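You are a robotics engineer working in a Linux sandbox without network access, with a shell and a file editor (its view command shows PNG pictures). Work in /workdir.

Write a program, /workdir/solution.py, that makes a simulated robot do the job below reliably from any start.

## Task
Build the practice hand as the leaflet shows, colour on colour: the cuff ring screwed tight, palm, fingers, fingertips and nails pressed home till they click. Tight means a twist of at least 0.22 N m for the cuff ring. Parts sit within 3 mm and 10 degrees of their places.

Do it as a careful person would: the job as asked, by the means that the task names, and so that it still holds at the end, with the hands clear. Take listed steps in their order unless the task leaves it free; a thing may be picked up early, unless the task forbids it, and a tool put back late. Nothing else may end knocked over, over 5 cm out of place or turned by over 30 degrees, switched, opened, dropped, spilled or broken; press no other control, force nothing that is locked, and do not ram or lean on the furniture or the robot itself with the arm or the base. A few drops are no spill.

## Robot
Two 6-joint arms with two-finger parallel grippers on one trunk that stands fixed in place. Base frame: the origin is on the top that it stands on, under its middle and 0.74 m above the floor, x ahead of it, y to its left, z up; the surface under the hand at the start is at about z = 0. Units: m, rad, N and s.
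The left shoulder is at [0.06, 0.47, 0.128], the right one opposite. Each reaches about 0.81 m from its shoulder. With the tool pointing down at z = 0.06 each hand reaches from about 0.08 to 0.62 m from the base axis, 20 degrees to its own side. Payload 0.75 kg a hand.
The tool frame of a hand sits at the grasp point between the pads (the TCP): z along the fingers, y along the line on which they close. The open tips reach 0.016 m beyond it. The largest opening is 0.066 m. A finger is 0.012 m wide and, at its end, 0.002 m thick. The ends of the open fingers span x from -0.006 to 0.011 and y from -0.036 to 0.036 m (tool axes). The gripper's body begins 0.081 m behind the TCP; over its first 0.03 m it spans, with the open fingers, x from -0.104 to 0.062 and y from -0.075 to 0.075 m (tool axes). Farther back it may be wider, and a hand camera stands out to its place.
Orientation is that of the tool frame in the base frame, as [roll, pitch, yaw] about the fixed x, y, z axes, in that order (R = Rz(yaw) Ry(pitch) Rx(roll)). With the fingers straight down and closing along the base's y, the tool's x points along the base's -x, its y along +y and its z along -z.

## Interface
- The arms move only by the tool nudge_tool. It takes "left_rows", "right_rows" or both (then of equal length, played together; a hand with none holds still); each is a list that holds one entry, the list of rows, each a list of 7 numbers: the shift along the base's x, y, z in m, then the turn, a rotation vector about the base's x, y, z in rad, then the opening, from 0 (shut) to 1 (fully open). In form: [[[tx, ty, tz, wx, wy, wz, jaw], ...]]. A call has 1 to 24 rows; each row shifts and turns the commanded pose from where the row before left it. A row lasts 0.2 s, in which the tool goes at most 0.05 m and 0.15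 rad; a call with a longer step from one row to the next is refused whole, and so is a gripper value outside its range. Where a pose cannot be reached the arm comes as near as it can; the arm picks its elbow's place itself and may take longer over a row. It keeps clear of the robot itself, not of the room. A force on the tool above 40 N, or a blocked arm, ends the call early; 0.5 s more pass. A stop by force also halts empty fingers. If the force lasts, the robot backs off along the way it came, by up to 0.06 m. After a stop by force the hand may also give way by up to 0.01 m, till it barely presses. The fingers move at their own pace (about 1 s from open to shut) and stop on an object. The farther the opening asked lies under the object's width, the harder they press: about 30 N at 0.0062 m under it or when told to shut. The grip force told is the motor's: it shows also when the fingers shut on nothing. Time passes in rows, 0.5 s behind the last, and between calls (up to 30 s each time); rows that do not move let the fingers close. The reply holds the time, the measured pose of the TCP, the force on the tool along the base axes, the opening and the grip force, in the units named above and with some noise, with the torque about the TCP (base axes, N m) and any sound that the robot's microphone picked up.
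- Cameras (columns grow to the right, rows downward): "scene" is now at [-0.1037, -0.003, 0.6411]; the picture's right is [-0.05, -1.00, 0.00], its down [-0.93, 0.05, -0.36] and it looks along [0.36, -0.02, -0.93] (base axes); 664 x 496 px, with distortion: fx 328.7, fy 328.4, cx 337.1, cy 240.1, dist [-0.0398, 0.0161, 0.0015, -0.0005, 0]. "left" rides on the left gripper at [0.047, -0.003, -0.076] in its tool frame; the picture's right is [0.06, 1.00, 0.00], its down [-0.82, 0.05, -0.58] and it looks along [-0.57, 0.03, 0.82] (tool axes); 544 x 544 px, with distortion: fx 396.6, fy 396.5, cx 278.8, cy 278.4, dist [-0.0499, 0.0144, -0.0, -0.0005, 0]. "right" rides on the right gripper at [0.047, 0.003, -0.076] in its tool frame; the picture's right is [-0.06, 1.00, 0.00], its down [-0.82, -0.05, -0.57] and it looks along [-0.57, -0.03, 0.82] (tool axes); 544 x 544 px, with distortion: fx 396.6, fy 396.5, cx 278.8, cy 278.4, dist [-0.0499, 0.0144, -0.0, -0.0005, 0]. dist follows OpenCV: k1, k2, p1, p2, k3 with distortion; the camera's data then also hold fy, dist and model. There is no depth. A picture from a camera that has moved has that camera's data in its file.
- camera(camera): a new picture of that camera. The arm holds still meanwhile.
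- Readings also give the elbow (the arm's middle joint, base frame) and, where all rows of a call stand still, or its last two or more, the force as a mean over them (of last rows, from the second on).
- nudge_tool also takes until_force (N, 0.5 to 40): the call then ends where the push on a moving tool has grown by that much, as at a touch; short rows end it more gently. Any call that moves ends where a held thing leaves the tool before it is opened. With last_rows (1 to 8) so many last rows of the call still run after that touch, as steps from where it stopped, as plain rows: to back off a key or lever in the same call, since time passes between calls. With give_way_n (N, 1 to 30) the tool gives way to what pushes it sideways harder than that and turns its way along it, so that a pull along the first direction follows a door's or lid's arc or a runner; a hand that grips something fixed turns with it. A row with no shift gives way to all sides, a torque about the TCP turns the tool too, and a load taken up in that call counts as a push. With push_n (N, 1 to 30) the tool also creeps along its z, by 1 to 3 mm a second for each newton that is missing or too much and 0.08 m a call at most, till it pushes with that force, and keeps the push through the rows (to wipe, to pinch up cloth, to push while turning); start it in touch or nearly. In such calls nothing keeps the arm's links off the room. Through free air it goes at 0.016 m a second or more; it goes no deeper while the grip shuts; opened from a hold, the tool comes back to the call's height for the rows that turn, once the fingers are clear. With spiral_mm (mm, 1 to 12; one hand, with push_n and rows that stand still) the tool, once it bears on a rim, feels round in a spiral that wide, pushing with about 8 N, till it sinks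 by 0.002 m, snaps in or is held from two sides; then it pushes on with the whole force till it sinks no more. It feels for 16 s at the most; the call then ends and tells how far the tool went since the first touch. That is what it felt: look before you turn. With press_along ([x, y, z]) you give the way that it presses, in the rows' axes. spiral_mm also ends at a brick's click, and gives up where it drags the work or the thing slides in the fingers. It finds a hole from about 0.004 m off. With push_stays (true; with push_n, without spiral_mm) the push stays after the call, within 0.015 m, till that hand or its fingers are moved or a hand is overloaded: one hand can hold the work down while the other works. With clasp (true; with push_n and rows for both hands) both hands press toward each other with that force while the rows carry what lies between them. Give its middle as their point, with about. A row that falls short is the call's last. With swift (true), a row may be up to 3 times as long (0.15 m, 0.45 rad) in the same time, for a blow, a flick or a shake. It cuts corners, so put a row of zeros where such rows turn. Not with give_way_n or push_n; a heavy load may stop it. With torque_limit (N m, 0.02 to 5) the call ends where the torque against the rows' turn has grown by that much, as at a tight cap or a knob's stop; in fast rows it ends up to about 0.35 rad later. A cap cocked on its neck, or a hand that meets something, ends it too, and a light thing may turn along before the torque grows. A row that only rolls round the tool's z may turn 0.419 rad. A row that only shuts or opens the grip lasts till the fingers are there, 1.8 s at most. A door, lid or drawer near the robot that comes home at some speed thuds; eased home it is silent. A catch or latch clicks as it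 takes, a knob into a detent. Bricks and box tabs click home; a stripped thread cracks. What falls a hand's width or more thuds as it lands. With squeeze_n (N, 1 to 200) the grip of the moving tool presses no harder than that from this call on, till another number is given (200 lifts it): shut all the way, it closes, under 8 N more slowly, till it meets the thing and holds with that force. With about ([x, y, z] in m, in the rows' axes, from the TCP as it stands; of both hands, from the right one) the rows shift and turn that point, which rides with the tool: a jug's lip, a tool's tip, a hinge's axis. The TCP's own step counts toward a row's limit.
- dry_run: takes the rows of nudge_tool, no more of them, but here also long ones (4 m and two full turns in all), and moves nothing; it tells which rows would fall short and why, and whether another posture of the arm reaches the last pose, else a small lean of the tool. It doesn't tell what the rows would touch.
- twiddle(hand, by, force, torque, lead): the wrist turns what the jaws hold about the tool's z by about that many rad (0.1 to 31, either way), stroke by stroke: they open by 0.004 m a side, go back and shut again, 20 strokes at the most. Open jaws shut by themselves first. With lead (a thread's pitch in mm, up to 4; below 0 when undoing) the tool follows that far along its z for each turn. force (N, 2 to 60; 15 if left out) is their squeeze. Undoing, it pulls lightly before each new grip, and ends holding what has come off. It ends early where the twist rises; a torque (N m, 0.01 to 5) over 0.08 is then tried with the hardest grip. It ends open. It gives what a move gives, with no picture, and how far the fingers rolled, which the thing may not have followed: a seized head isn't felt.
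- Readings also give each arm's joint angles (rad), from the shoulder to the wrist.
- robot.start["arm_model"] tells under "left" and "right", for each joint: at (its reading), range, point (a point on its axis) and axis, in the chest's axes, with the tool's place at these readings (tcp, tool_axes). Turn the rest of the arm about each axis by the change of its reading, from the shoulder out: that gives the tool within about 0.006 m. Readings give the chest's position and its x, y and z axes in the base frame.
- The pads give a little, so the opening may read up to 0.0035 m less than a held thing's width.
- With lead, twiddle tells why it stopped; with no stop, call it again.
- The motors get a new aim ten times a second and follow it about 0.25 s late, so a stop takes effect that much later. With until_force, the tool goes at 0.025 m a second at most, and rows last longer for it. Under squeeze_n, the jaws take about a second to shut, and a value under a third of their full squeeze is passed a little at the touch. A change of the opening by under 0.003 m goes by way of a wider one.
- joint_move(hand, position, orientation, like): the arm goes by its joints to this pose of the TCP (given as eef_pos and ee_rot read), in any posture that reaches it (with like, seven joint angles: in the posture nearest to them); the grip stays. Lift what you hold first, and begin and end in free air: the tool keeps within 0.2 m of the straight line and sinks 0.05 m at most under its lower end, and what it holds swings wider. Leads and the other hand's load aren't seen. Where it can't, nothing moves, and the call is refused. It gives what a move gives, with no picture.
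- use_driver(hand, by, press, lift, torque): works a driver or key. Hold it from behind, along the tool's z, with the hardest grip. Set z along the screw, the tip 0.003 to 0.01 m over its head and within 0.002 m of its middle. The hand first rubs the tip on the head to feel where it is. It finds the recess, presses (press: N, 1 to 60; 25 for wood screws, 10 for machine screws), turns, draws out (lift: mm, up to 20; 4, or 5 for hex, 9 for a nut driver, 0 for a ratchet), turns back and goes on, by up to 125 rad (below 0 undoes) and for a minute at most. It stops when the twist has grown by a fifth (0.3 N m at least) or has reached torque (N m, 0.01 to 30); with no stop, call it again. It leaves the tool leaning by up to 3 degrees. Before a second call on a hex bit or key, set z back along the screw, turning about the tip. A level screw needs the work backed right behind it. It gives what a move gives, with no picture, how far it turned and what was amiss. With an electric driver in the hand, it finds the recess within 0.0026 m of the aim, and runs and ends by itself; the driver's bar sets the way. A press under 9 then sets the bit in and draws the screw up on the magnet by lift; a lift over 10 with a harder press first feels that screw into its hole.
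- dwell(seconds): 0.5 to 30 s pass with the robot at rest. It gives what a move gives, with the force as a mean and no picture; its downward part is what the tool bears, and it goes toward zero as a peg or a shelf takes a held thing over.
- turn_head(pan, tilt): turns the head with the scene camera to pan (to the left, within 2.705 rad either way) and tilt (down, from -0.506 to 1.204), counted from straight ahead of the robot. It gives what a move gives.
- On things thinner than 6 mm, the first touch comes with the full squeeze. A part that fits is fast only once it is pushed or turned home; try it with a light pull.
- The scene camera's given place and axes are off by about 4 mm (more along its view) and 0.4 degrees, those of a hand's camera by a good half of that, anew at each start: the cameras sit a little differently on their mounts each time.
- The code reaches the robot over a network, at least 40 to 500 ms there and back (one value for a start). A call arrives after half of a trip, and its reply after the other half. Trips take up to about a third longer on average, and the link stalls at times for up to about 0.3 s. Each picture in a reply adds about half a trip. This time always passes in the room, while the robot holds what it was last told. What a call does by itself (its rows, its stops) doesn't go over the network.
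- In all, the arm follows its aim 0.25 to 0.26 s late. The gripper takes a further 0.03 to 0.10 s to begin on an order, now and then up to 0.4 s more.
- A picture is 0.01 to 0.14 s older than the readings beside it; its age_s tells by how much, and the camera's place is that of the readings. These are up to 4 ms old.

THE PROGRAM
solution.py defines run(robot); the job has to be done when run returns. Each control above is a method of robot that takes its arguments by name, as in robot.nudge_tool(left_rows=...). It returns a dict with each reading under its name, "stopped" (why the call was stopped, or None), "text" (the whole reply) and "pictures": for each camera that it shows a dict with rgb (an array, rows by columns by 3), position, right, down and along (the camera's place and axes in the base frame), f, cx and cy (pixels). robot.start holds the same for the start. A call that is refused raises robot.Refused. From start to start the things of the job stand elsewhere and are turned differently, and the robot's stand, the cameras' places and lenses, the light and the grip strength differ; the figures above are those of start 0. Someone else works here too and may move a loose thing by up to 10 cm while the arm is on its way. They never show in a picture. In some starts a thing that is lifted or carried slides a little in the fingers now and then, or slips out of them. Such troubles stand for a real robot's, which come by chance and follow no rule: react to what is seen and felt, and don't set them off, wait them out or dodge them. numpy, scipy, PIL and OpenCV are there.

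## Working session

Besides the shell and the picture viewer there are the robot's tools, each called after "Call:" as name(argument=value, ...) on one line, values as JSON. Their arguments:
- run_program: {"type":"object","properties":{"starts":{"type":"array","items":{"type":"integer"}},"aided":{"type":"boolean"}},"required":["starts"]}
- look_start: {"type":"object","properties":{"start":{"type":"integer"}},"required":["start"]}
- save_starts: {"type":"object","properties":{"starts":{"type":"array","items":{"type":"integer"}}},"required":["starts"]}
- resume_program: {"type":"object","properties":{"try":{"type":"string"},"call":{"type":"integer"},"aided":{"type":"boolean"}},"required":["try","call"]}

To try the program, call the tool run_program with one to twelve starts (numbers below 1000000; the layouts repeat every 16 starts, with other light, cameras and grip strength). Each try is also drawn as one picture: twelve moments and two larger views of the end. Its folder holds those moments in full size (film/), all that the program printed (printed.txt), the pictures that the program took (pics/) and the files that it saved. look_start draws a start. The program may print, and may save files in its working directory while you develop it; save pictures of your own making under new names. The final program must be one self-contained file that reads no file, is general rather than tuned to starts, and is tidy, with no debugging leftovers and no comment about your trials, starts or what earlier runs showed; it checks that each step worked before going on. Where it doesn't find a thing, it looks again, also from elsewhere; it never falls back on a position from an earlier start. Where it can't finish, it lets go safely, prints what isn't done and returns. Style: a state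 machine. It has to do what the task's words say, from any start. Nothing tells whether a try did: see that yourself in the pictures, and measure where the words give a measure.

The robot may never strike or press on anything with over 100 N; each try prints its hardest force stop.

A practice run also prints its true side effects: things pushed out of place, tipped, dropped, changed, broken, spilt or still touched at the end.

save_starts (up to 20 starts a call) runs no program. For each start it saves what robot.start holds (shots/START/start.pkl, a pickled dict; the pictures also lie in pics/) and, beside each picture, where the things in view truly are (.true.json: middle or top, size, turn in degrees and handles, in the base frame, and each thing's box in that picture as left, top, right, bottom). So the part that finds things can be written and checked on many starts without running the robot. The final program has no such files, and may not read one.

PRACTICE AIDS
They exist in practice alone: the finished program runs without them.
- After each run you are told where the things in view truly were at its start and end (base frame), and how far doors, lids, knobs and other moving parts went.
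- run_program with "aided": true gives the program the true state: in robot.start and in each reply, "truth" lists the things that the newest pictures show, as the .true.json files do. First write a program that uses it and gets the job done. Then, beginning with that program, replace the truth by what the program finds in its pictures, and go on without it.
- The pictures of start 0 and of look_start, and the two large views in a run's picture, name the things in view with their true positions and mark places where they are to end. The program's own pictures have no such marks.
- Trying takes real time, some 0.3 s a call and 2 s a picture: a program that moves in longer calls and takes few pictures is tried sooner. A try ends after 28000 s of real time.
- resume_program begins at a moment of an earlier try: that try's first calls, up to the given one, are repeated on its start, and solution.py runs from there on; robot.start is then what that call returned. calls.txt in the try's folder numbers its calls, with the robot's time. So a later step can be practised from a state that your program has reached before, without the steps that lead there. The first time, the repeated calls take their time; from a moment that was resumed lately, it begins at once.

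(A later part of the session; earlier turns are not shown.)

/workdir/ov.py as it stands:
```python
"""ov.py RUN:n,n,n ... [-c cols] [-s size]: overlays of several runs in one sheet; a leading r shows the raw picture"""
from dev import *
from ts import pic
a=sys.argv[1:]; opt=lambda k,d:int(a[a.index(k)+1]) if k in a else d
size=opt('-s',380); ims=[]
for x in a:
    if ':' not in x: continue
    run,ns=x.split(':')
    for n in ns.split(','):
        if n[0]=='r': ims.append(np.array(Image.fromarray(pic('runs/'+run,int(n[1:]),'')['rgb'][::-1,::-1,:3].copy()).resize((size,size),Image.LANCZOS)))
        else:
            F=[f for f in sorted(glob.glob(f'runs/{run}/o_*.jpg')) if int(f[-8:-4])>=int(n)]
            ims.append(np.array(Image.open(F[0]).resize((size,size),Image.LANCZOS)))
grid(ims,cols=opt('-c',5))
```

```bash
cd /workdir; for r in "380 386" "527 532" "706 714" "742 747" "836 841" "889 894" "1146 1153"; do python3 lg.py 043_start26 $r -v | grep -v "settle\|grip" | cut -c1-200; echo; done; python3 ov.py 043_start26:385,r385,531,r531,713,r713,840,r840,1152,r1152 -s 390
```

```text
  look 382 l ok |green finger m0.73 n184 d[-0.5,0,-0.3,-0.3,0,0.4]
    lift True in hand [-0.1,0,-1.8,-0.8,0.1,-0.3] w17.5
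#382 CARRY the green finger l 1.1 L24 b350
  look 385 l FAIL |green finger m0.42 n161 d[0,0,0,0,0,0]
the green finger: the green finger is not where it was
#385 RECOVER the green finger

  look 529 l ok |purple tip m0.81 n163 d[0.3,0.1,-0.1,0.4,-0.1,0.1]
    lift True in hand [-0.2,-0.1,-0.1,-0.1,-0.5,0.2] w14.7
#529 CARRY the purple tip l 2.3 L35 b350
  look 531 l ok |purple tip m0.67 n159 d[0.1,0,-0.1,-0.1,0.3,0]
  look 531 l FAIL |purple tip m0.69 n154 d[0,0,0,0,0,0] |purple finger m0.47 n54 d[0,0,0,0,0,0]
  look 531 l FAIL |purple tip m0.66 n164 d[0,0,0,0,0,0] |palm m0.00 n0 d[0,0,0,0,0,0]
  look 531 l FAIL |purple tip m0.66 n164 d[0,0,0,0,0,0] |wrist m0.00 n0 d[0,0,0,0,0,0]
  look 531 l FAIL |purple tip m0.66 n164 d[0,0,0,0,0,0] |base m0.92 n161 d[0,0,0,0,0,0]
  look 531 l FAIL |purple tip m0.67 n160 d[0,0,0,0,0,0] |purple finger m0.33 n87 d[0,0,0,0,0,0]
  look 531 l FAIL |purple tip m0.66 n164 d[0,0,0,0,0,0] |palm m0.00 n0 d[0,0,0,0,0,0]
  look 531 l FAIL |purple tip m0.66 n164 d[0,0,0,0,0,0] |wrist m0.00 n0 d[0,0,0,0,0,0]
  look 531 l FAIL |purple tip m0.66 n164 d[0,0,0,0,0,0] |base m0.92 n161 d[0,0,0,0,0,0]
the purple tip: the purple finger is not where it was
#531 RECOVER the purple tip

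  look 710 r ok |purple nail m0.62 n81 d[-1.1,0.2,-0.2,0.4,3.1,1]
    lift True in hand [1,-1.2,-0.4,2.7,0.4,-2] w2.1
#710 CARRY the purple nail r 5.5 L24 b0
  look 713 r ok |purple nail m0.75 n128 d[-0.1,-0.4,-0.2,-0.5,-0.1,0.2]
  look 713 r FAIL |purple nail m0.77 n123 d[0,0,0,0,0,0] |purple tip m0.00 n0 d[0,0,0,0,0,0]
  look 713 r FAIL |purple nail m0.77 n124 d[0,0,0,0,0,0] |purple finger m0.00 n0 d[0,0,0,0,0,0]
  look 713 r FAIL |purple nail m0.75 n126 d[0,0,0,0,0,0] |palm m0.00 n0 d[0,0,0,0,0,0]
  look 713 r FAIL |purple nail m0.75 n126 d[0,0,0,0,0,0] |wrist m0.52 n30 d[0,0,0,0,0,0]
  look 713 r FAIL |purple nail m0.75 n126 d[0,0,0,0,0,0] |base m0.93 n114 d[0,0,0,0,0,0]
  look 713 r FAIL |purple nail m0.77 n123 d[0,0,0,0,0,0] |purple tip m0.00 n0 d[0,0,0,0,0,0]
  look 713 r FAIL |purple nail m0.77 n124 d[0,0,0,0,0,0] |purple finger m0.00 n0 d[0,0,0,0,0,0]
  look 713 r FAIL |purple nail m0.75 n126 d[0,0,0,0,0,0] |palm m0.00 n0 d[0,0,0,0,0,0]
  look 713 r FAIL |purple nail m0.75 n126 d[0,0,0,0,0,0] |wrist m0.52 n30 d[0,0,0,0,0,0]
  look 713 r FAIL |purple nail m0.75 n126 d[0,0,0,0,0,0] |base m0.93 n114 d[0,0,0,0,0,0]
the purple nail: the purple tip is not where it was
#713 RECOVER the purple nail

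  look 743 r ok |purple nail m0.62 n122 d[-1.2,1.5,-0.6,2,2.3,-0.4]
    lift True in hand [1.7,-1.2,-1.3,2.4,2.2,-0.5] w2.1
#743 CARRY the purple nail r 7.5 L24 b0
  look 746 r ok |purple nail m0.41 n81 d[0,0.1,0,0,-0.1,0.4]
  look 746 r FAIL |purple nail m0.40 n82 d[0,0,0,0,0,0] |purple tip m0.00 n0 d[0,0,0,0,0,0]
  look 746 r FAIL |purple nail m0.39 n83 d[0,0,0,0,0,0] |purple finger m0.00 n0 d[0,0,0,0,0,0]
  look 746 r FAIL |purple nail m0.40 n85 d[0,0,0,0,0,0] |palm m0.00 n0 d[0,0,0,0,0,0]
  look 746 r FAIL |purple nail m0.40 n85 d[0,0,0,0,0,0] |wrist m0.52 n30 d[0,0,0,0,0,0]
  look 746 r FAIL |purple nail m0.40 n85 d[0,0,0,0,0,0] |base m0.93 n114 d[0,0,0,0,0,0]
  look 746 r FAIL |purple nail m0.40 n82 d[0,0,0,0,0,0] |purple tip m0.00 n0 d[0,0,0,0,0,0]
  look 746 r FAIL |purple nail m0.39 n83 d[0,0,0,0,0,0] |purple finger m0.00 n0 d[0,0,0,0,0,0]
  look 746 r FAIL |purple nail m0.40 n85 d[0,0,0,0,0,0] |palm m0.00 n0 d[0,0,0,0,0,0]
  look 746 r FAIL |purple nail m0.40 n85 d[0,0,0,0,0,0] |wrist m0.52 n30 d[0,0,0,0,0,0]
  look 746 r FAIL |purple nail m0.40 n85 d[0,0,0,0,0,0] |base m0.93 n114 d[0,0,0,0,0,0]
the purple nail: the purple tip is not where it was
#746 RECOVER the purple nail

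  look 838 r ok |blue nail m0.66 n61 d[0.1,0,-0.3,-0.2,-0.2,-0.1]
  look 838 r ok |blue nail m0.68 n62 d[0.1,0,-0.1,0,0,0.1] |blue tip m0.72 n16 d[-0.4,0.2,-0.1,0,0,0.3]
#838 PUT the blue nail
  look 840 r ok |blue nail m0.71 n79 d[0.5,0.2,-0.1,0.1,-0.4,0.1]
  look 840 r FAIL |blue nail m0.71 n80 d[0,0,0,0,0,0] |blue tip m0.33 n151 d[0,0,0,0,0,0]
  look 840 r FAIL |blue nail m0.72 n78 d[0,0,0,0,0,0] |blue finger m0.00 n0 d[0,0,0,0,0,0]
  look 840 r FAIL |blue nail m0.70 n79 d[0,0,0,0,0,0] |palm m0.00 n0 d[0,0,0,0,0,0]
  look 840 r FAIL |blue nail m0.70 n79 d[0,0,0,0,0,0] |wrist m0.00 n0 d[0,0,0,0,0,0]
  look 840 r FAIL |blue nail m0.69 n83 d[0,0,0,0,0,0] |base m0.00 n0 d[0,0,0,0,0,0]
  look 840 r FAIL |blue nail m0.71 n78 d[0,0,0,0,0,0] |blue tip m0.33 n154 d[0,0,0,0,0,0]
  look 840 r FAIL |blue nail m0.72 n78 d[0,0,0,0,0,0] |blue finger m0.00 n0 d[0,0,0,0,0,0]
  look 840 r FAIL |blue nail m0.71 n78 d[0,0,0,0,0,0] |palm m0.00 n0 d[0,0,0,0,0,0]
  look 840 r FAIL |blue nail m0.71 n78 d[0,0,0,0,0,0] |wrist m0.00 n0 d[0,0,0,0,0,0]
  look 840 r FAIL |blue nail m0.68 n83 d[0,0,0,0,0,0] |base m0.00 n0 d[0,0,0,0,0,0]
the blue nail: the blue tip is not where it was
#840 RECOVER the blue nail

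  look 891 r ok |blue nail m0.63 n60 d[0.1,0,-0.2,-0.2,-0.2,-0.1]
  look 891 r ok |blue nail m0.65 n59 d[0.1,0,-0.1,0,0,0.2] |blue tip m0.57 n10 d[-0.1,-0.2,0,0,0,0]
#891 PUT the blue nail
  look 893 r ok |blue nail m0.71 n76 d[0.1,0,-0.1,-0.1,0.1,0.1]
  look 893 r FAIL |blue nail m0.70 n76 d[0,0,0,0,0,0] |blue tip m0.35 n151 d[0,0,0,0,0,0]
  look 893 r FAIL |blue nail m0.65 n80 d[0,0,0,0,0,0] |blue finger m0.00 n0 d[0,0,0,0,0,0]
  look 893 r FAIL |blue nail m0.66 n80 d[0,0,0,0,0,0] |palm m0.00 n0 d[0,0,0,0,0,0]
  look 893 r FAIL |blue nail m0.66 n80 d[0,0,0,0,0,0] |wrist m0.00 n0 d[0,0,0,0,0,0]
  look 893 r FAIL |blue nail m0.70 n77 d[0,0,0,0,0,0] |base m0.00 n0 d[0,0,0,0,0,0]
  look 893 r FAIL |blue nail m0.70 n78 d[0,0,0,0,0,0] |blue tip m0.30 n125 d[0,0,0,0,0,0]
  look 893 r FAIL |blue nail m0.65 n80 d[0,0,0,0,0,0] |blue finger m0.00 n0 d[0,0,0,0,0,0]
  look 893 r FAIL |blue nail m0.65 n80 d[0,0,0,0,0,0] |palm m0.00 n0 d[0,0,0,0,0,0]
  look 893 r FAIL |blue nail m0.65 n80 d[0,0,0,0,0,0] |wrist m0.00 n0 d[0,0,0,0,0,0]
  look 893 r FAIL |blue nail m0.71 n76 d[0,0,0,0,0,0] |base m0.00 n0 d[0,0,0,0,0,0]
the blue nail: the blue tip is not where it was
#893 RECOVER the blue nail

  look 1149 r ok |purple nail m0.75 n77 d[0,0.9,1.4,4.6,-0.3,0.2]
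#1149 CARRY the purple nail r 8.4 L24 b0
  look 1152 r ok |purple nail m0.76 n80 d[0.2,0,0,-0.3,-0.2,-0.2]
  look 1152 r FAIL |purple nail m0.75 n79 d[0,0,0,0,0,0] |purple tip m0.00 n0 d[0,0,0,0,0,0]
  look 1152 r FAIL |purple nail m0.76 n86 d[0,0,0,0,0,0] |purple finger m0.00 n0 d[0,0,0,0,0,0]
  look 1152 r FAIL |purple nail m0.77 n83 d[0,0,0,0,0,0] |palm m0.00 n0 d[0,0,0,0,0,0]
  look 1152 r FAIL |purple nail m0.77 n83 d[0,0,0,0,0,0] |wrist m0.00 n0 d[0,0,0,0,0,0]
  look 1152 r FAIL |purple nail m0.77 n83 d[0,0,0,0,0,0] |base m0.00 n0 d[0,0,0,0,0,0]
  look 1152 r FAIL |purple nail m0.76 n80 d[0,0,0,0,0,0] |purple tip m0.00 n0 d[0,0,0,0,0,0]
  look 1152 r FAIL |purple nail m0.76 n86 d[0,0,0,0,0,0] |purple finger m0.00 n0 d[0,0,0,0,0,0]
  look 1152 r FAIL |purple nail m0.77 n83 d[0,0,0,0,0,0] |palm m0.00 n0 d[0,0,0,0,0,0]
  look 1152 r FAIL |purple nail m0.77 n83 d[0,0,0,0,0,0] |wrist m0.00 n0 d[0,0,0,0,0,0]
  look 1152 r FAIL |purple nail m0.77 n83 d[0,0,0,0,0,0] |base m0.00 n0 d[0,0,0,0,0,0]
the purple nail: the purple tip is not where it was
#1152 RECOVER the purple nail
```

View /workdir/v/m.png

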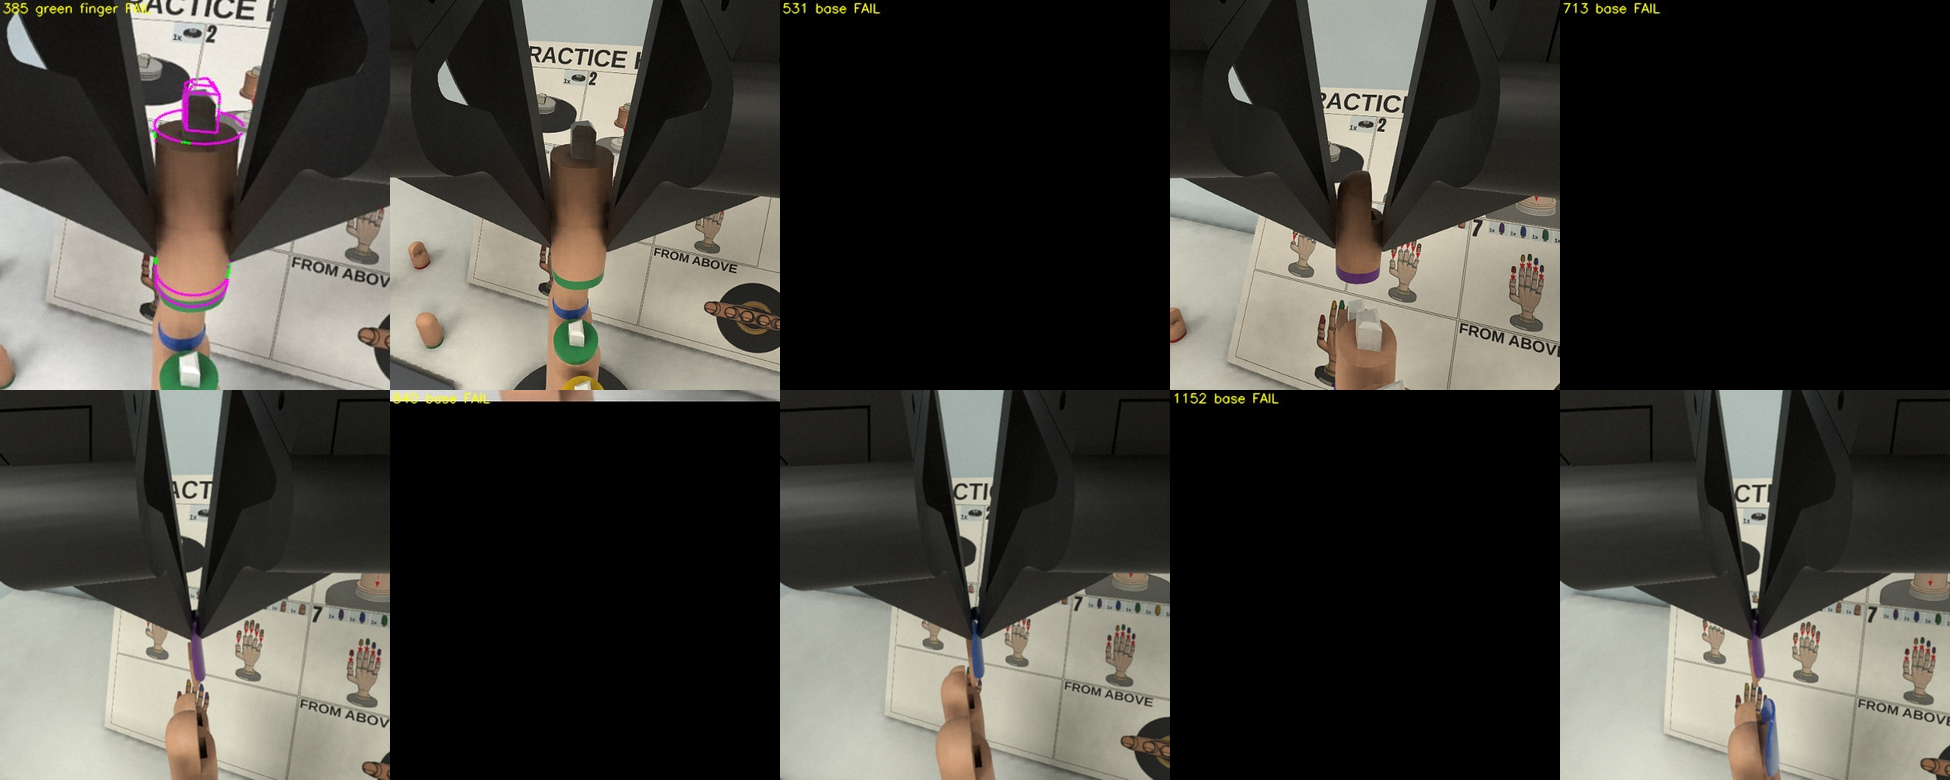

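```bash
cd /workdir; for s in 20 28 31 35 46; do echo == $s; python3 lg.py 043_start$s 0 660 -b | grep -v "^    let_go\|SCREW\|torque grew\|TURN_BASE\|^    run missing \[\] bad" | awk '/APPROACH/{ if ($0 ~ /->/ || last==$3$4) print; last=$3$4; next} {print}' | cut -c1-170; done; python3 lg.py 043_start35 600 800 -b | grep -- "->\|: "; python3 lg.py 043_start26 115 124 -v | cut -c1-170;  python3 lg.py 043_start26 461 476 -v | cut -c1-170; python3 lg.py 043_start26 746 801 | cut -c1-170
```

```text
== 20
#0 READY finding the parts
  SLID 463 blue tip [16.7,0.7,12,-4.7,38.5,3.4]
    lift False in hand [15.5,0.7,11.5,-4.9,38.9,3.8] w16.1
the blue tip: the blue tip is not where it was
#475 RECOVER the blue tip
#491 APPROACH the blue tip l 11.1 L60 b80 ->(0.12,0.12)
  RESPIN 494 blue tip [  0.02   0.02   0.    20.66 178.16  -7.14]
#583 APPROACH the blue tip l 17.1 L60 b260 ->(0.12,0.12)
#609 APPROACH the blue tip r 1.1 L12 b180
the blue tip: the blue tip is not where it was
#615 RECOVER the blue tip
  RESPIN 624 blue tip [ -0.    -0.    -0.31  -0.48  -0.1  171.7 ]
#624 APPROACH the blue tip r 3.8 L12 b350
#654 SHIFT_BOARD the blue tip
== 28
#0 READY finding the parts
  RESPIN 10 base [ 0.01  0.   -0.02  0.09 -0.14 91.09]
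  RESPIN 41 green tip [  0.09  -0.59   0.44  -0.02  -0.05 174.81]
  RESPIN 47 red tip [ -0.25   0.38   0.59  -0.13   0.29 167.04]
   [352 nudge_tool] heard: pop
#355 PRESS the yellow finger
#531 APPROACH the blue tip l 5.9 L24 b60 ->(0.33,-0.10)
#556 APPROACH the blue tip r 1.4 L24 b180
#641 SHIFT_BOARD the red tip
== 31
#0 READY finding the parts
  RESPIN 9 base [-0.   -0.04 -0.04  0.08 -0.11 87.35]
  SLID 127 wrist [3.6,0,29.4,0,0.1,0.1]
   [129 nudge_tool] stopped in row 18 (left hand): the held thing left the tool; RESET
the wrist: the left arm was stopped: stopped in row 18 (left hand): the held thing left the tool
#129 RECOVER the wrist
#147 APPROACH the wrist l 0.6 L0 b0
  SLID 191 ring [0,-0.1,6.8,0.5,0,1.1]
#452 APPROACH the purple tip r 7.9 L55 b330 ->(0.12,-0.24)
#481 APPROACH the purple tip r 1.4 L12 b0
#621 SHIFT_BOARD the red tip
== 35
#0 READY finding the parts
  RESPIN 9 base [ -0.02   0.03   0.05   0.11  -0.   -84.17]
  RESPIN 42 yellow tip [ -0.06   0.04  -0.79  -0.    -0.   157.57]
#358 APPROACH the green finger l 15.5 L66 b280 ->(0.38,0.29)
#381 APPROACH the green finger l 0.8 L12 b0
#555 SHIFT_BOARD the red tip
== 46
#0 READY finding the parts
  RESPIN 9 base [  0.02   0.03   0.02   0.09   0.11 -79.1 ]
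  SLID 451 purple tip [0.1,-0.2,0.1,3.1,0.1,4.2]
  RESPIN 471 yellow tip [  0.02   0.03  -0.23 170.42   1.91   1.14]
#532 APPROACH the yellow tip l 10.6 L60 b80 ->(0.12,0.14)
  RESPIN 536 yellow tip [  -0.06   -0.01    0.13 -178.81   -1.91    2.04]
#536 APPROACH the yellow tip l 10.8 L60 b260 ->(0.05,0.17)
#559 APPROACH the yellow tip r 1.2 L24 b0
the yellow tip: the yellow tip is not where it was
#565 RECOVER the yellow tip
  RESPIN 574 yellow tip [  -0.1     0.05    0.3     0.16    0.37 -177.1 ]
#574 APPROACH the yellow tip l 4.7 L24 b180
the yellow tip: the yellow finger is not where it was
#589 RECOVER the yellow tip
#601 APPROACH the yellow tip r 2 L24 b30
#672 APPROACH the red nail r 7.8 L16 b180 ->(-0.10,-0.03)
  look 115 l ok |wrist m0.89 n314 d[-0.1,0.2,-0.5,-0.2,0.4,0]
    let_go TRUE wrist [0,0,0,0] tilt 0
#115 CHOOSE the wrist
#115 APPROACH the ring r 5.7 L0 b350
  look 119 r FAIL |ring m0.01 n304 d[0,0,0,0,0,0]
  look 119 r ok |ring m0.75 n286 d[-0.1,-32.1,-1.2,-0.3,-0.4,-0.3]
  look 119 r ok |ring m0.75 n284 d[0,0,-0.1,0,0,-0.7]
#119 CHOOSE the ring
#119 APPROACH the ring r 6.3 L0 b140
  look 123 r FAIL |ring m0.04 n315 d[0,0,0,0,0,0]
  look 123 r FAIL |ring m0.04 n322 d[0,0,0,0,0,0]
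the ring: the ring is not where it was
#123 RECOVER the ring
  look 461 r ok |green finger m0.79 n199 d[0.2,-0.1,0.2,0,0.1,0.4]
    let_go TRUE green finger [-1,0,0,0] tilt 0
#461 CHOOSE the green finger
#461 APPROACH the red finger l 0.7 L12 b0
  look 465 l ok |red finger m0.77 n172 d[-0.1,0.1,0,0,0.1,0.6]
  look 465 l ok |red finger m0.78 n167 d[0,0,0,0,0,0]
#465 GRASP the red finger
  look 467 l ok |red finger m0.74 n225 d[-0.1,-0.2,0,0,0,-0.1]
    settle 471 [0.1,0,-0.8]
    grip 472 w19.2 f29
  look 475 l ok |red finger m0.80 n176 d[0.1,-0.1,-0.2,0.1,-0.1,-0.1]
    lift True in hand [0.3,-0.2,-0.5,0.2,0.1,0.2] w19.2
#475 CARRY the red finger l 0.7 L12 b0
the red finger: the left arm finds no free way
#475 RECOVER the red finger
    grip 476 w19.2 f29
#476 CARRY the red finger l 4.8 L12 b0 ->(0.11,0.08)
  look 746 r FAIL |purple nail m0.40 n82
  look 746 r FAIL |purple nail m0.39 n83
  look 746 r FAIL |purple nail m0.40 n85
  look 746 r FAIL |purple nail m0.40 n85
  look 746 r FAIL |purple nail m0.40 n85
  look 746 r FAIL |purple nail m0.40 n82
  look 746 r FAIL |purple nail m0.39 n83
  look 746 r FAIL |purple nail m0.40 n85
  look 746 r FAIL |purple nail m0.40 n85
  look 746 r FAIL |purple nail m0.40 n85
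the purple nail: the purple tip is not where it was
#746 RECOVER the purple nail
    draw_out 748 off [0.2,2.6,35.6,-0.2,0.2,0.7] F [-3,-7,-4] w0.7
    lower 760 off [-3.4,0.7,11.1,0.3,0.9,0.1] F [-2,1,26] w1
    draw_out 761 off [-3.8,0,10.8,0.3,0.9,0] F [-1,2,12] w1
    lower 771 off [-6.3,2.8,7.1,0.3,1.4,0.2] F [-1,8,22] w1.4
    draw_out 774 off [-2.6,-1.5,10.8,-0.4,0.6,-0.2] F [1,1,-2] w1.4
  look 776 r FAIL |purple nail m0.16 n96
    lower 785 off [-0.9,-0.2,1.1,0,0.2,0.1] F [-2,2,18] w1.4
  look 790 r FAIL |purple nail m0.01 n137
    let_go no truth
#790 APPROACH the purple nail r 10.4 L24 b0
  look 793 r FAIL |purple nail m0.02 n105
  look 793 r FAIL |purple nail m0.01 n104
  look 795 r FAIL |purple nail m0.02 n113
the purple nail: the purple nail is not where it was
#800 RECOVER the purple nail
```

```bash
cd /workdir; sed -n '/^def try_poses/,$p' src/h_find.py; cat src/i_move.py
```

```text
def try_poses(view, around, name, poses, shape=None):
    """Fits a part to the picture from each of these poses."""
    guesses = []
    for T in poses:
        upright = tilt_of(T) < 0.2
        thing = Body(shape or shape_of(name), T)
        spread = [0.008, 0.008, 0.0015] + ([1 * DEG, 1 * DEG, 20 * DEG] if upright else [12 * DEG] * 3)
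        fit(view, around + [thing], [view.carrier, thing], covariance([1e-6] * 6 + spread), (9, 6, 4, 3, 2, 2))
        score = thing.match * (thing.seen > 15)
        guesses.append(Guess(score + 0.3 * overlap(view, around + [thing], thing), name, thing.T,
                             (thing.match - 0.35) * thing.seen))
    return guesses


def recognise(world, view, around, blob, names):
    """Which of the named parts the blob is and how it rests, or None."""
    pixel, rough = blob.pixels.mean(0), []
    area = np.zeros(view.size[::-1], np.uint8)
    area[tuple(blob.pixels.T[::-1])] = 1
    area = cv2.dilate(area, np.ones((7, 7), np.uint8)) > 0
    for name in names:
        shape, (colour, _, kind) = shape_of(name), name.rpartition(" ")
        length = (shape.high - shape.low).max()
        mark = PAINT[colour] if colour else GOLD if kind == "ring" else SKIN
        if blob.size < SMALLEST[kind] or blob.size > 1.7 * length or view.mask(mark)[area].sum() < 8:
            continue
        reach = int(25 + 0.5 * abs(length - blob.length) * np.sqrt(len(blob.pixels)) / blob.size)
        for turns in rests_of(name):
            thing = Body(shape, resting(world, view, shape, turns[0], pixel))
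            shift, score = slide(view, around + [thing], [thing], min(reach, 100))
            rough.append((score, name, [resting(world, view, shape, turn, pixel + shift) for turn in turns]))
    rough.sort(key=lambda entry: -entry[0])
    tried = [entry for k, entry in enumerate(rough) if k < 3 or k < 60 and len(entry[2]) > 1 and tilt_of(entry[2][0]) < 0.2]
    guesses = [guess for score, name, poses in tried if score > 0.5 * rough[0][0]
               for guess in try_poses(view, around, name, poses)]
    return max(guesses, key=lambda guess: guess.score, default=None)


def respin(world, view, thing, spins=SPINS):
    """The thing's pose if the picture shows it turned about its own axis, else None."""
    middle = pose(thing.shape.middle * (1, 1, 0))
    poses = thing.place @ middle @ pose(turn=rot_z(spins)) @ inv(middle)
    guesses = try_poses(view, world.backdrop(view, [thing]), thing.name, poses, thing.shape)
    as_thought = [guess.evidence for guess in guesses if norm(gap(guess.T, thing.place)[3:]) < 12 * DEG]
    best = max(guesses, key=lambda guess: guess.evidence)
    return best.T if best.evidence > max(as_thought + [10]) + 3 else None


def recheck(world, view, thing, spread):
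    """Looks at a loose part whose spin may be mistaken. Whether it shows, and whether the spin was right."""
    shows, turned = world.look(view, [thing]), None
    if thing.kind in ("base", "wrist", "finger", "tip") and world.riders(thing) == [thing] and thing.on is None:
        turned = respin(world, view, thing)
    if turned is None or norm(carry(turned, thing.shape.middle) - thing.middle) > 0.01:
        return shows, True
    spin = heading((inv(thing.place) @ turned)[:3, 0])
    middle = pose(thing.shape.middle * (1, 1, 0))
    world.put(thing.name, thing.T @ middle @ pose(turn=rot_z(spin)) @ inv(middle), spread)
    return world.look(view, [thing]), False


# Spreads of a held part's pose, along and about the tool's axes.
GRIPPED = np.array([0.0006, 0.001, 0.0006, 2 * DEG, 2 * DEG, 2 * DEG])
PINCHED = np.array([0.0006, 0.0015, 0.0008, 3 * DEG, 2 * DEG, 4 * DEG])      # a nail, which the jaws may turn a little
CREPT = np.array([0.0005, 0.0001, 0.0005, 0.3 * DEG, 1.2 * DEG, 0.5 * DEG])
OFFERED = np.array([0.001] * 3 + [0.5 * DEG, 2 * DEG, 0.5 * DEG])      # as the other hand sees it
SLID = np.array([0.003, 0.0006, 0.003, 5 * DEG, 7 * DEG, 7 * DEG])
PADS = np.array([PAD_MIDDLE, 0.0, 0.009])


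def about_pads(T, spread):
    lever = np.eye(6)
    lever[:3, 3:] = np.cross(np.eye(3), T[:3, 3] - PADS).T
    return lever @ covariance(spread) @ lever.T


def slid_pose(world, view, thing):
    """The pose of a held part if it clearly sits otherwise in the jaws than thought, else None.
    A nail has too few clear edges to tell that, so there its colours must bear it out."""
    around, axis, across = world.backdrop(view, [thing]), thing.T[:3, 2], np.array([0.0, 1.0, 0.0])
    nail = thing.kind == "nail"

    def tried(drop, turn, spread, reaches):
        body = Body(thing.shape, pose(PADS - drop * axis, rot(turn * DEG)) @ pose(-PADS) @ thing.T, thing.on)
        loose, prior = [thing.on, body], block_diag(1e-12 * np.eye(6), about_pads(body.T, spread))
        starts = [thing.on.T, body.T]
        line_up(view, around + [body], loose, prior, [body])
        fit(view, around + [body], loose, prior, reaches, starts)
        spin = abs(gap(body.T, thing.T)[3:] @ axis) / DEG
        return body.match * (body.seen > 8) + (overlap(view, around + [body], body) if nail else -0.005 * spin), body.T

    as_thought = tried(0, np.zeros(3), CREPT + (PINCHED if nail else GRIPPED / 2), (8, 6, 4, 3, 2, 2))[0]
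    if as_thought > (1.15 if nail else 0.76):
        return None
    if nail:
        starts = [(drop * MM, angle * across) for drop in (0, 4, 8) for angle in (0, -12, 12, -28, 28)]
    else:
        starts = [(0, way * turn) for way in (-1, 1) for turn in (9 * np.cross(axis, across), 12 * axis)]
        starts += [(0, way * angle * across) for way in (-1, 1) for angle in (10, 20, 35, 50)[:2 if as_thought > 0.5 else 4]]
        starts += [(drop * np.ptp(thing.shape.points[:, 2]), np.zeros(3)) for drop in (0, 0.16)]
    score, T = max((tried(*start, SLID * (0.55 if nail else 1), (14, 9, 6, 4, 3, 2, 2)[nail:]) for start in starts),
                   key=lambda entry: entry[0])
    return T if score > (max(as_thought + 0.35, 1.0) if nail else max(as_thought + 0.04, thing.least_match)) else None
# ---------------------------------------------------------------- getting about

SIGHT = np.array([-0.44, 0.0, 0.9])         # a line of sight between the open jaws, in the tool's frame


def travel(world, arm, goal, jaw=None):
    """Takes the arm round everything to these joint readings."""
    if leeway(goal) < -0.05:
        raise Unreachable(f"the {arm.side} arm does not reach there")
    width = arm.width if jaw is None else max(arm.width, jaw * OPENING)
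    for _ in range(3):
        path = Space(world, arm, load=arm.held, at_once=True).route(arm.q, goal, width)
        if path is None:
            raise Unreachable(f"the {arm.side} arm finds no free way")
        arm.follow([q for q in path for _ in range(2)][:-1], jaw=jaw, pace=0.75)
        if np.abs(arm.q - goal).max() < 2.5 * DEG:
            return
        arm.sync()
    raise Trouble(f"the {arm.side} arm does not get where it should")


def is_parked(arm):
    return np.abs(arm.q - PARKED).max() < 0.1


def park(world, arm):
    if not is_parked(arm):
        travel(world, arm, PARKED)


def withdraw(world, arm):
    """Opens the jaws a little and takes them back from whatever they are at."""
    if is_parked(arm):
        return
    arm.relax()
    arm.grip(loosened(arm.width))
    ways = [back_off(arm.T, 0.04), shifted(arm.T, 0.04 * UP), shifted(arm.T, -0.04 * arm.T[:3, 2])]
    strain = Space(world, arm, at_once=True).strain([np.array(ways)], [arm.width])
    if strain.min() < np.inf:
        arm.go(ways[strain.argmin()], pace=0.4)


def take_turn(world, arm):
    """One arm works at a time."""
    for other in world.arms:
        if other is not arm:
            park(world, other)


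def viewpoint(world, point, distance, arms, shun=(), leave_out=()):
    """An arm and its joint readings for a clear look at the point, not from the bearings to be shunned."""
    bearing, lean, far = (a.ravel() for a in np.meshgrid(BEARINGS[::2], np.array([0, 10, 22, 35]) * DEG,
                                                         distance * np.array([1, 1.2, 1.5])))
    turn, best = leaning(bearing, lean), (np.inf, None, None)
    for arm in arms:
        space = Space(world, arm)
        eye = point - far[:, None] * (turn @ SIGHT)
        T = pose(eye - turn @ arm.eye[:3, 3], turn)
        q = arm.joints_at(T)
        cost = (space.strain([T, shifted(T, -0.015 * UP)], [OPENING]) + 3 * np.abs(lean - 10 * DEG)
                + 5 * (far / distance - 1) + 0.8 * np.nan_to_num(sweep(q, arm.q)) + 1.5 * is_parked(arm))
        ray = np.linspace(np.broadcast_to(point, eye.shape), eye, 12, axis=1)[:, 2:]
        cost += 3 * (Space(world, arm, leave_out).room(ray, 0.012) < 0)
        for seen in shun:
            cost += 4 * np.clip(1 - np.abs(wrap(bearing - seen)) / (100 * DEG), 0, 1)
        if cost.min() < best[0]:
            best = cost.min(), arm, q[cost.argmin()]
    if best[1] is None:
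        raise Unreachable("no arm can look there")
    return best[1:]


def look_at(world, point, distance, arms=None, shun=(), leave_out=()):
    shun = list(shun)
    for _ in range(3):
        arm, q = viewpoint(world, point, distance, arms or world.arms, shun, leave_out)
        try:
            take_turn(world, arm)
            travel(world, arm, q, jaw=1.0)
            return arm.picture()
        except Unreachable:
            shun.append(heading((arm.pose_at(q) @ arm.eye)[:3, 2]))
    raise Unreachable("no arm can look there")
```

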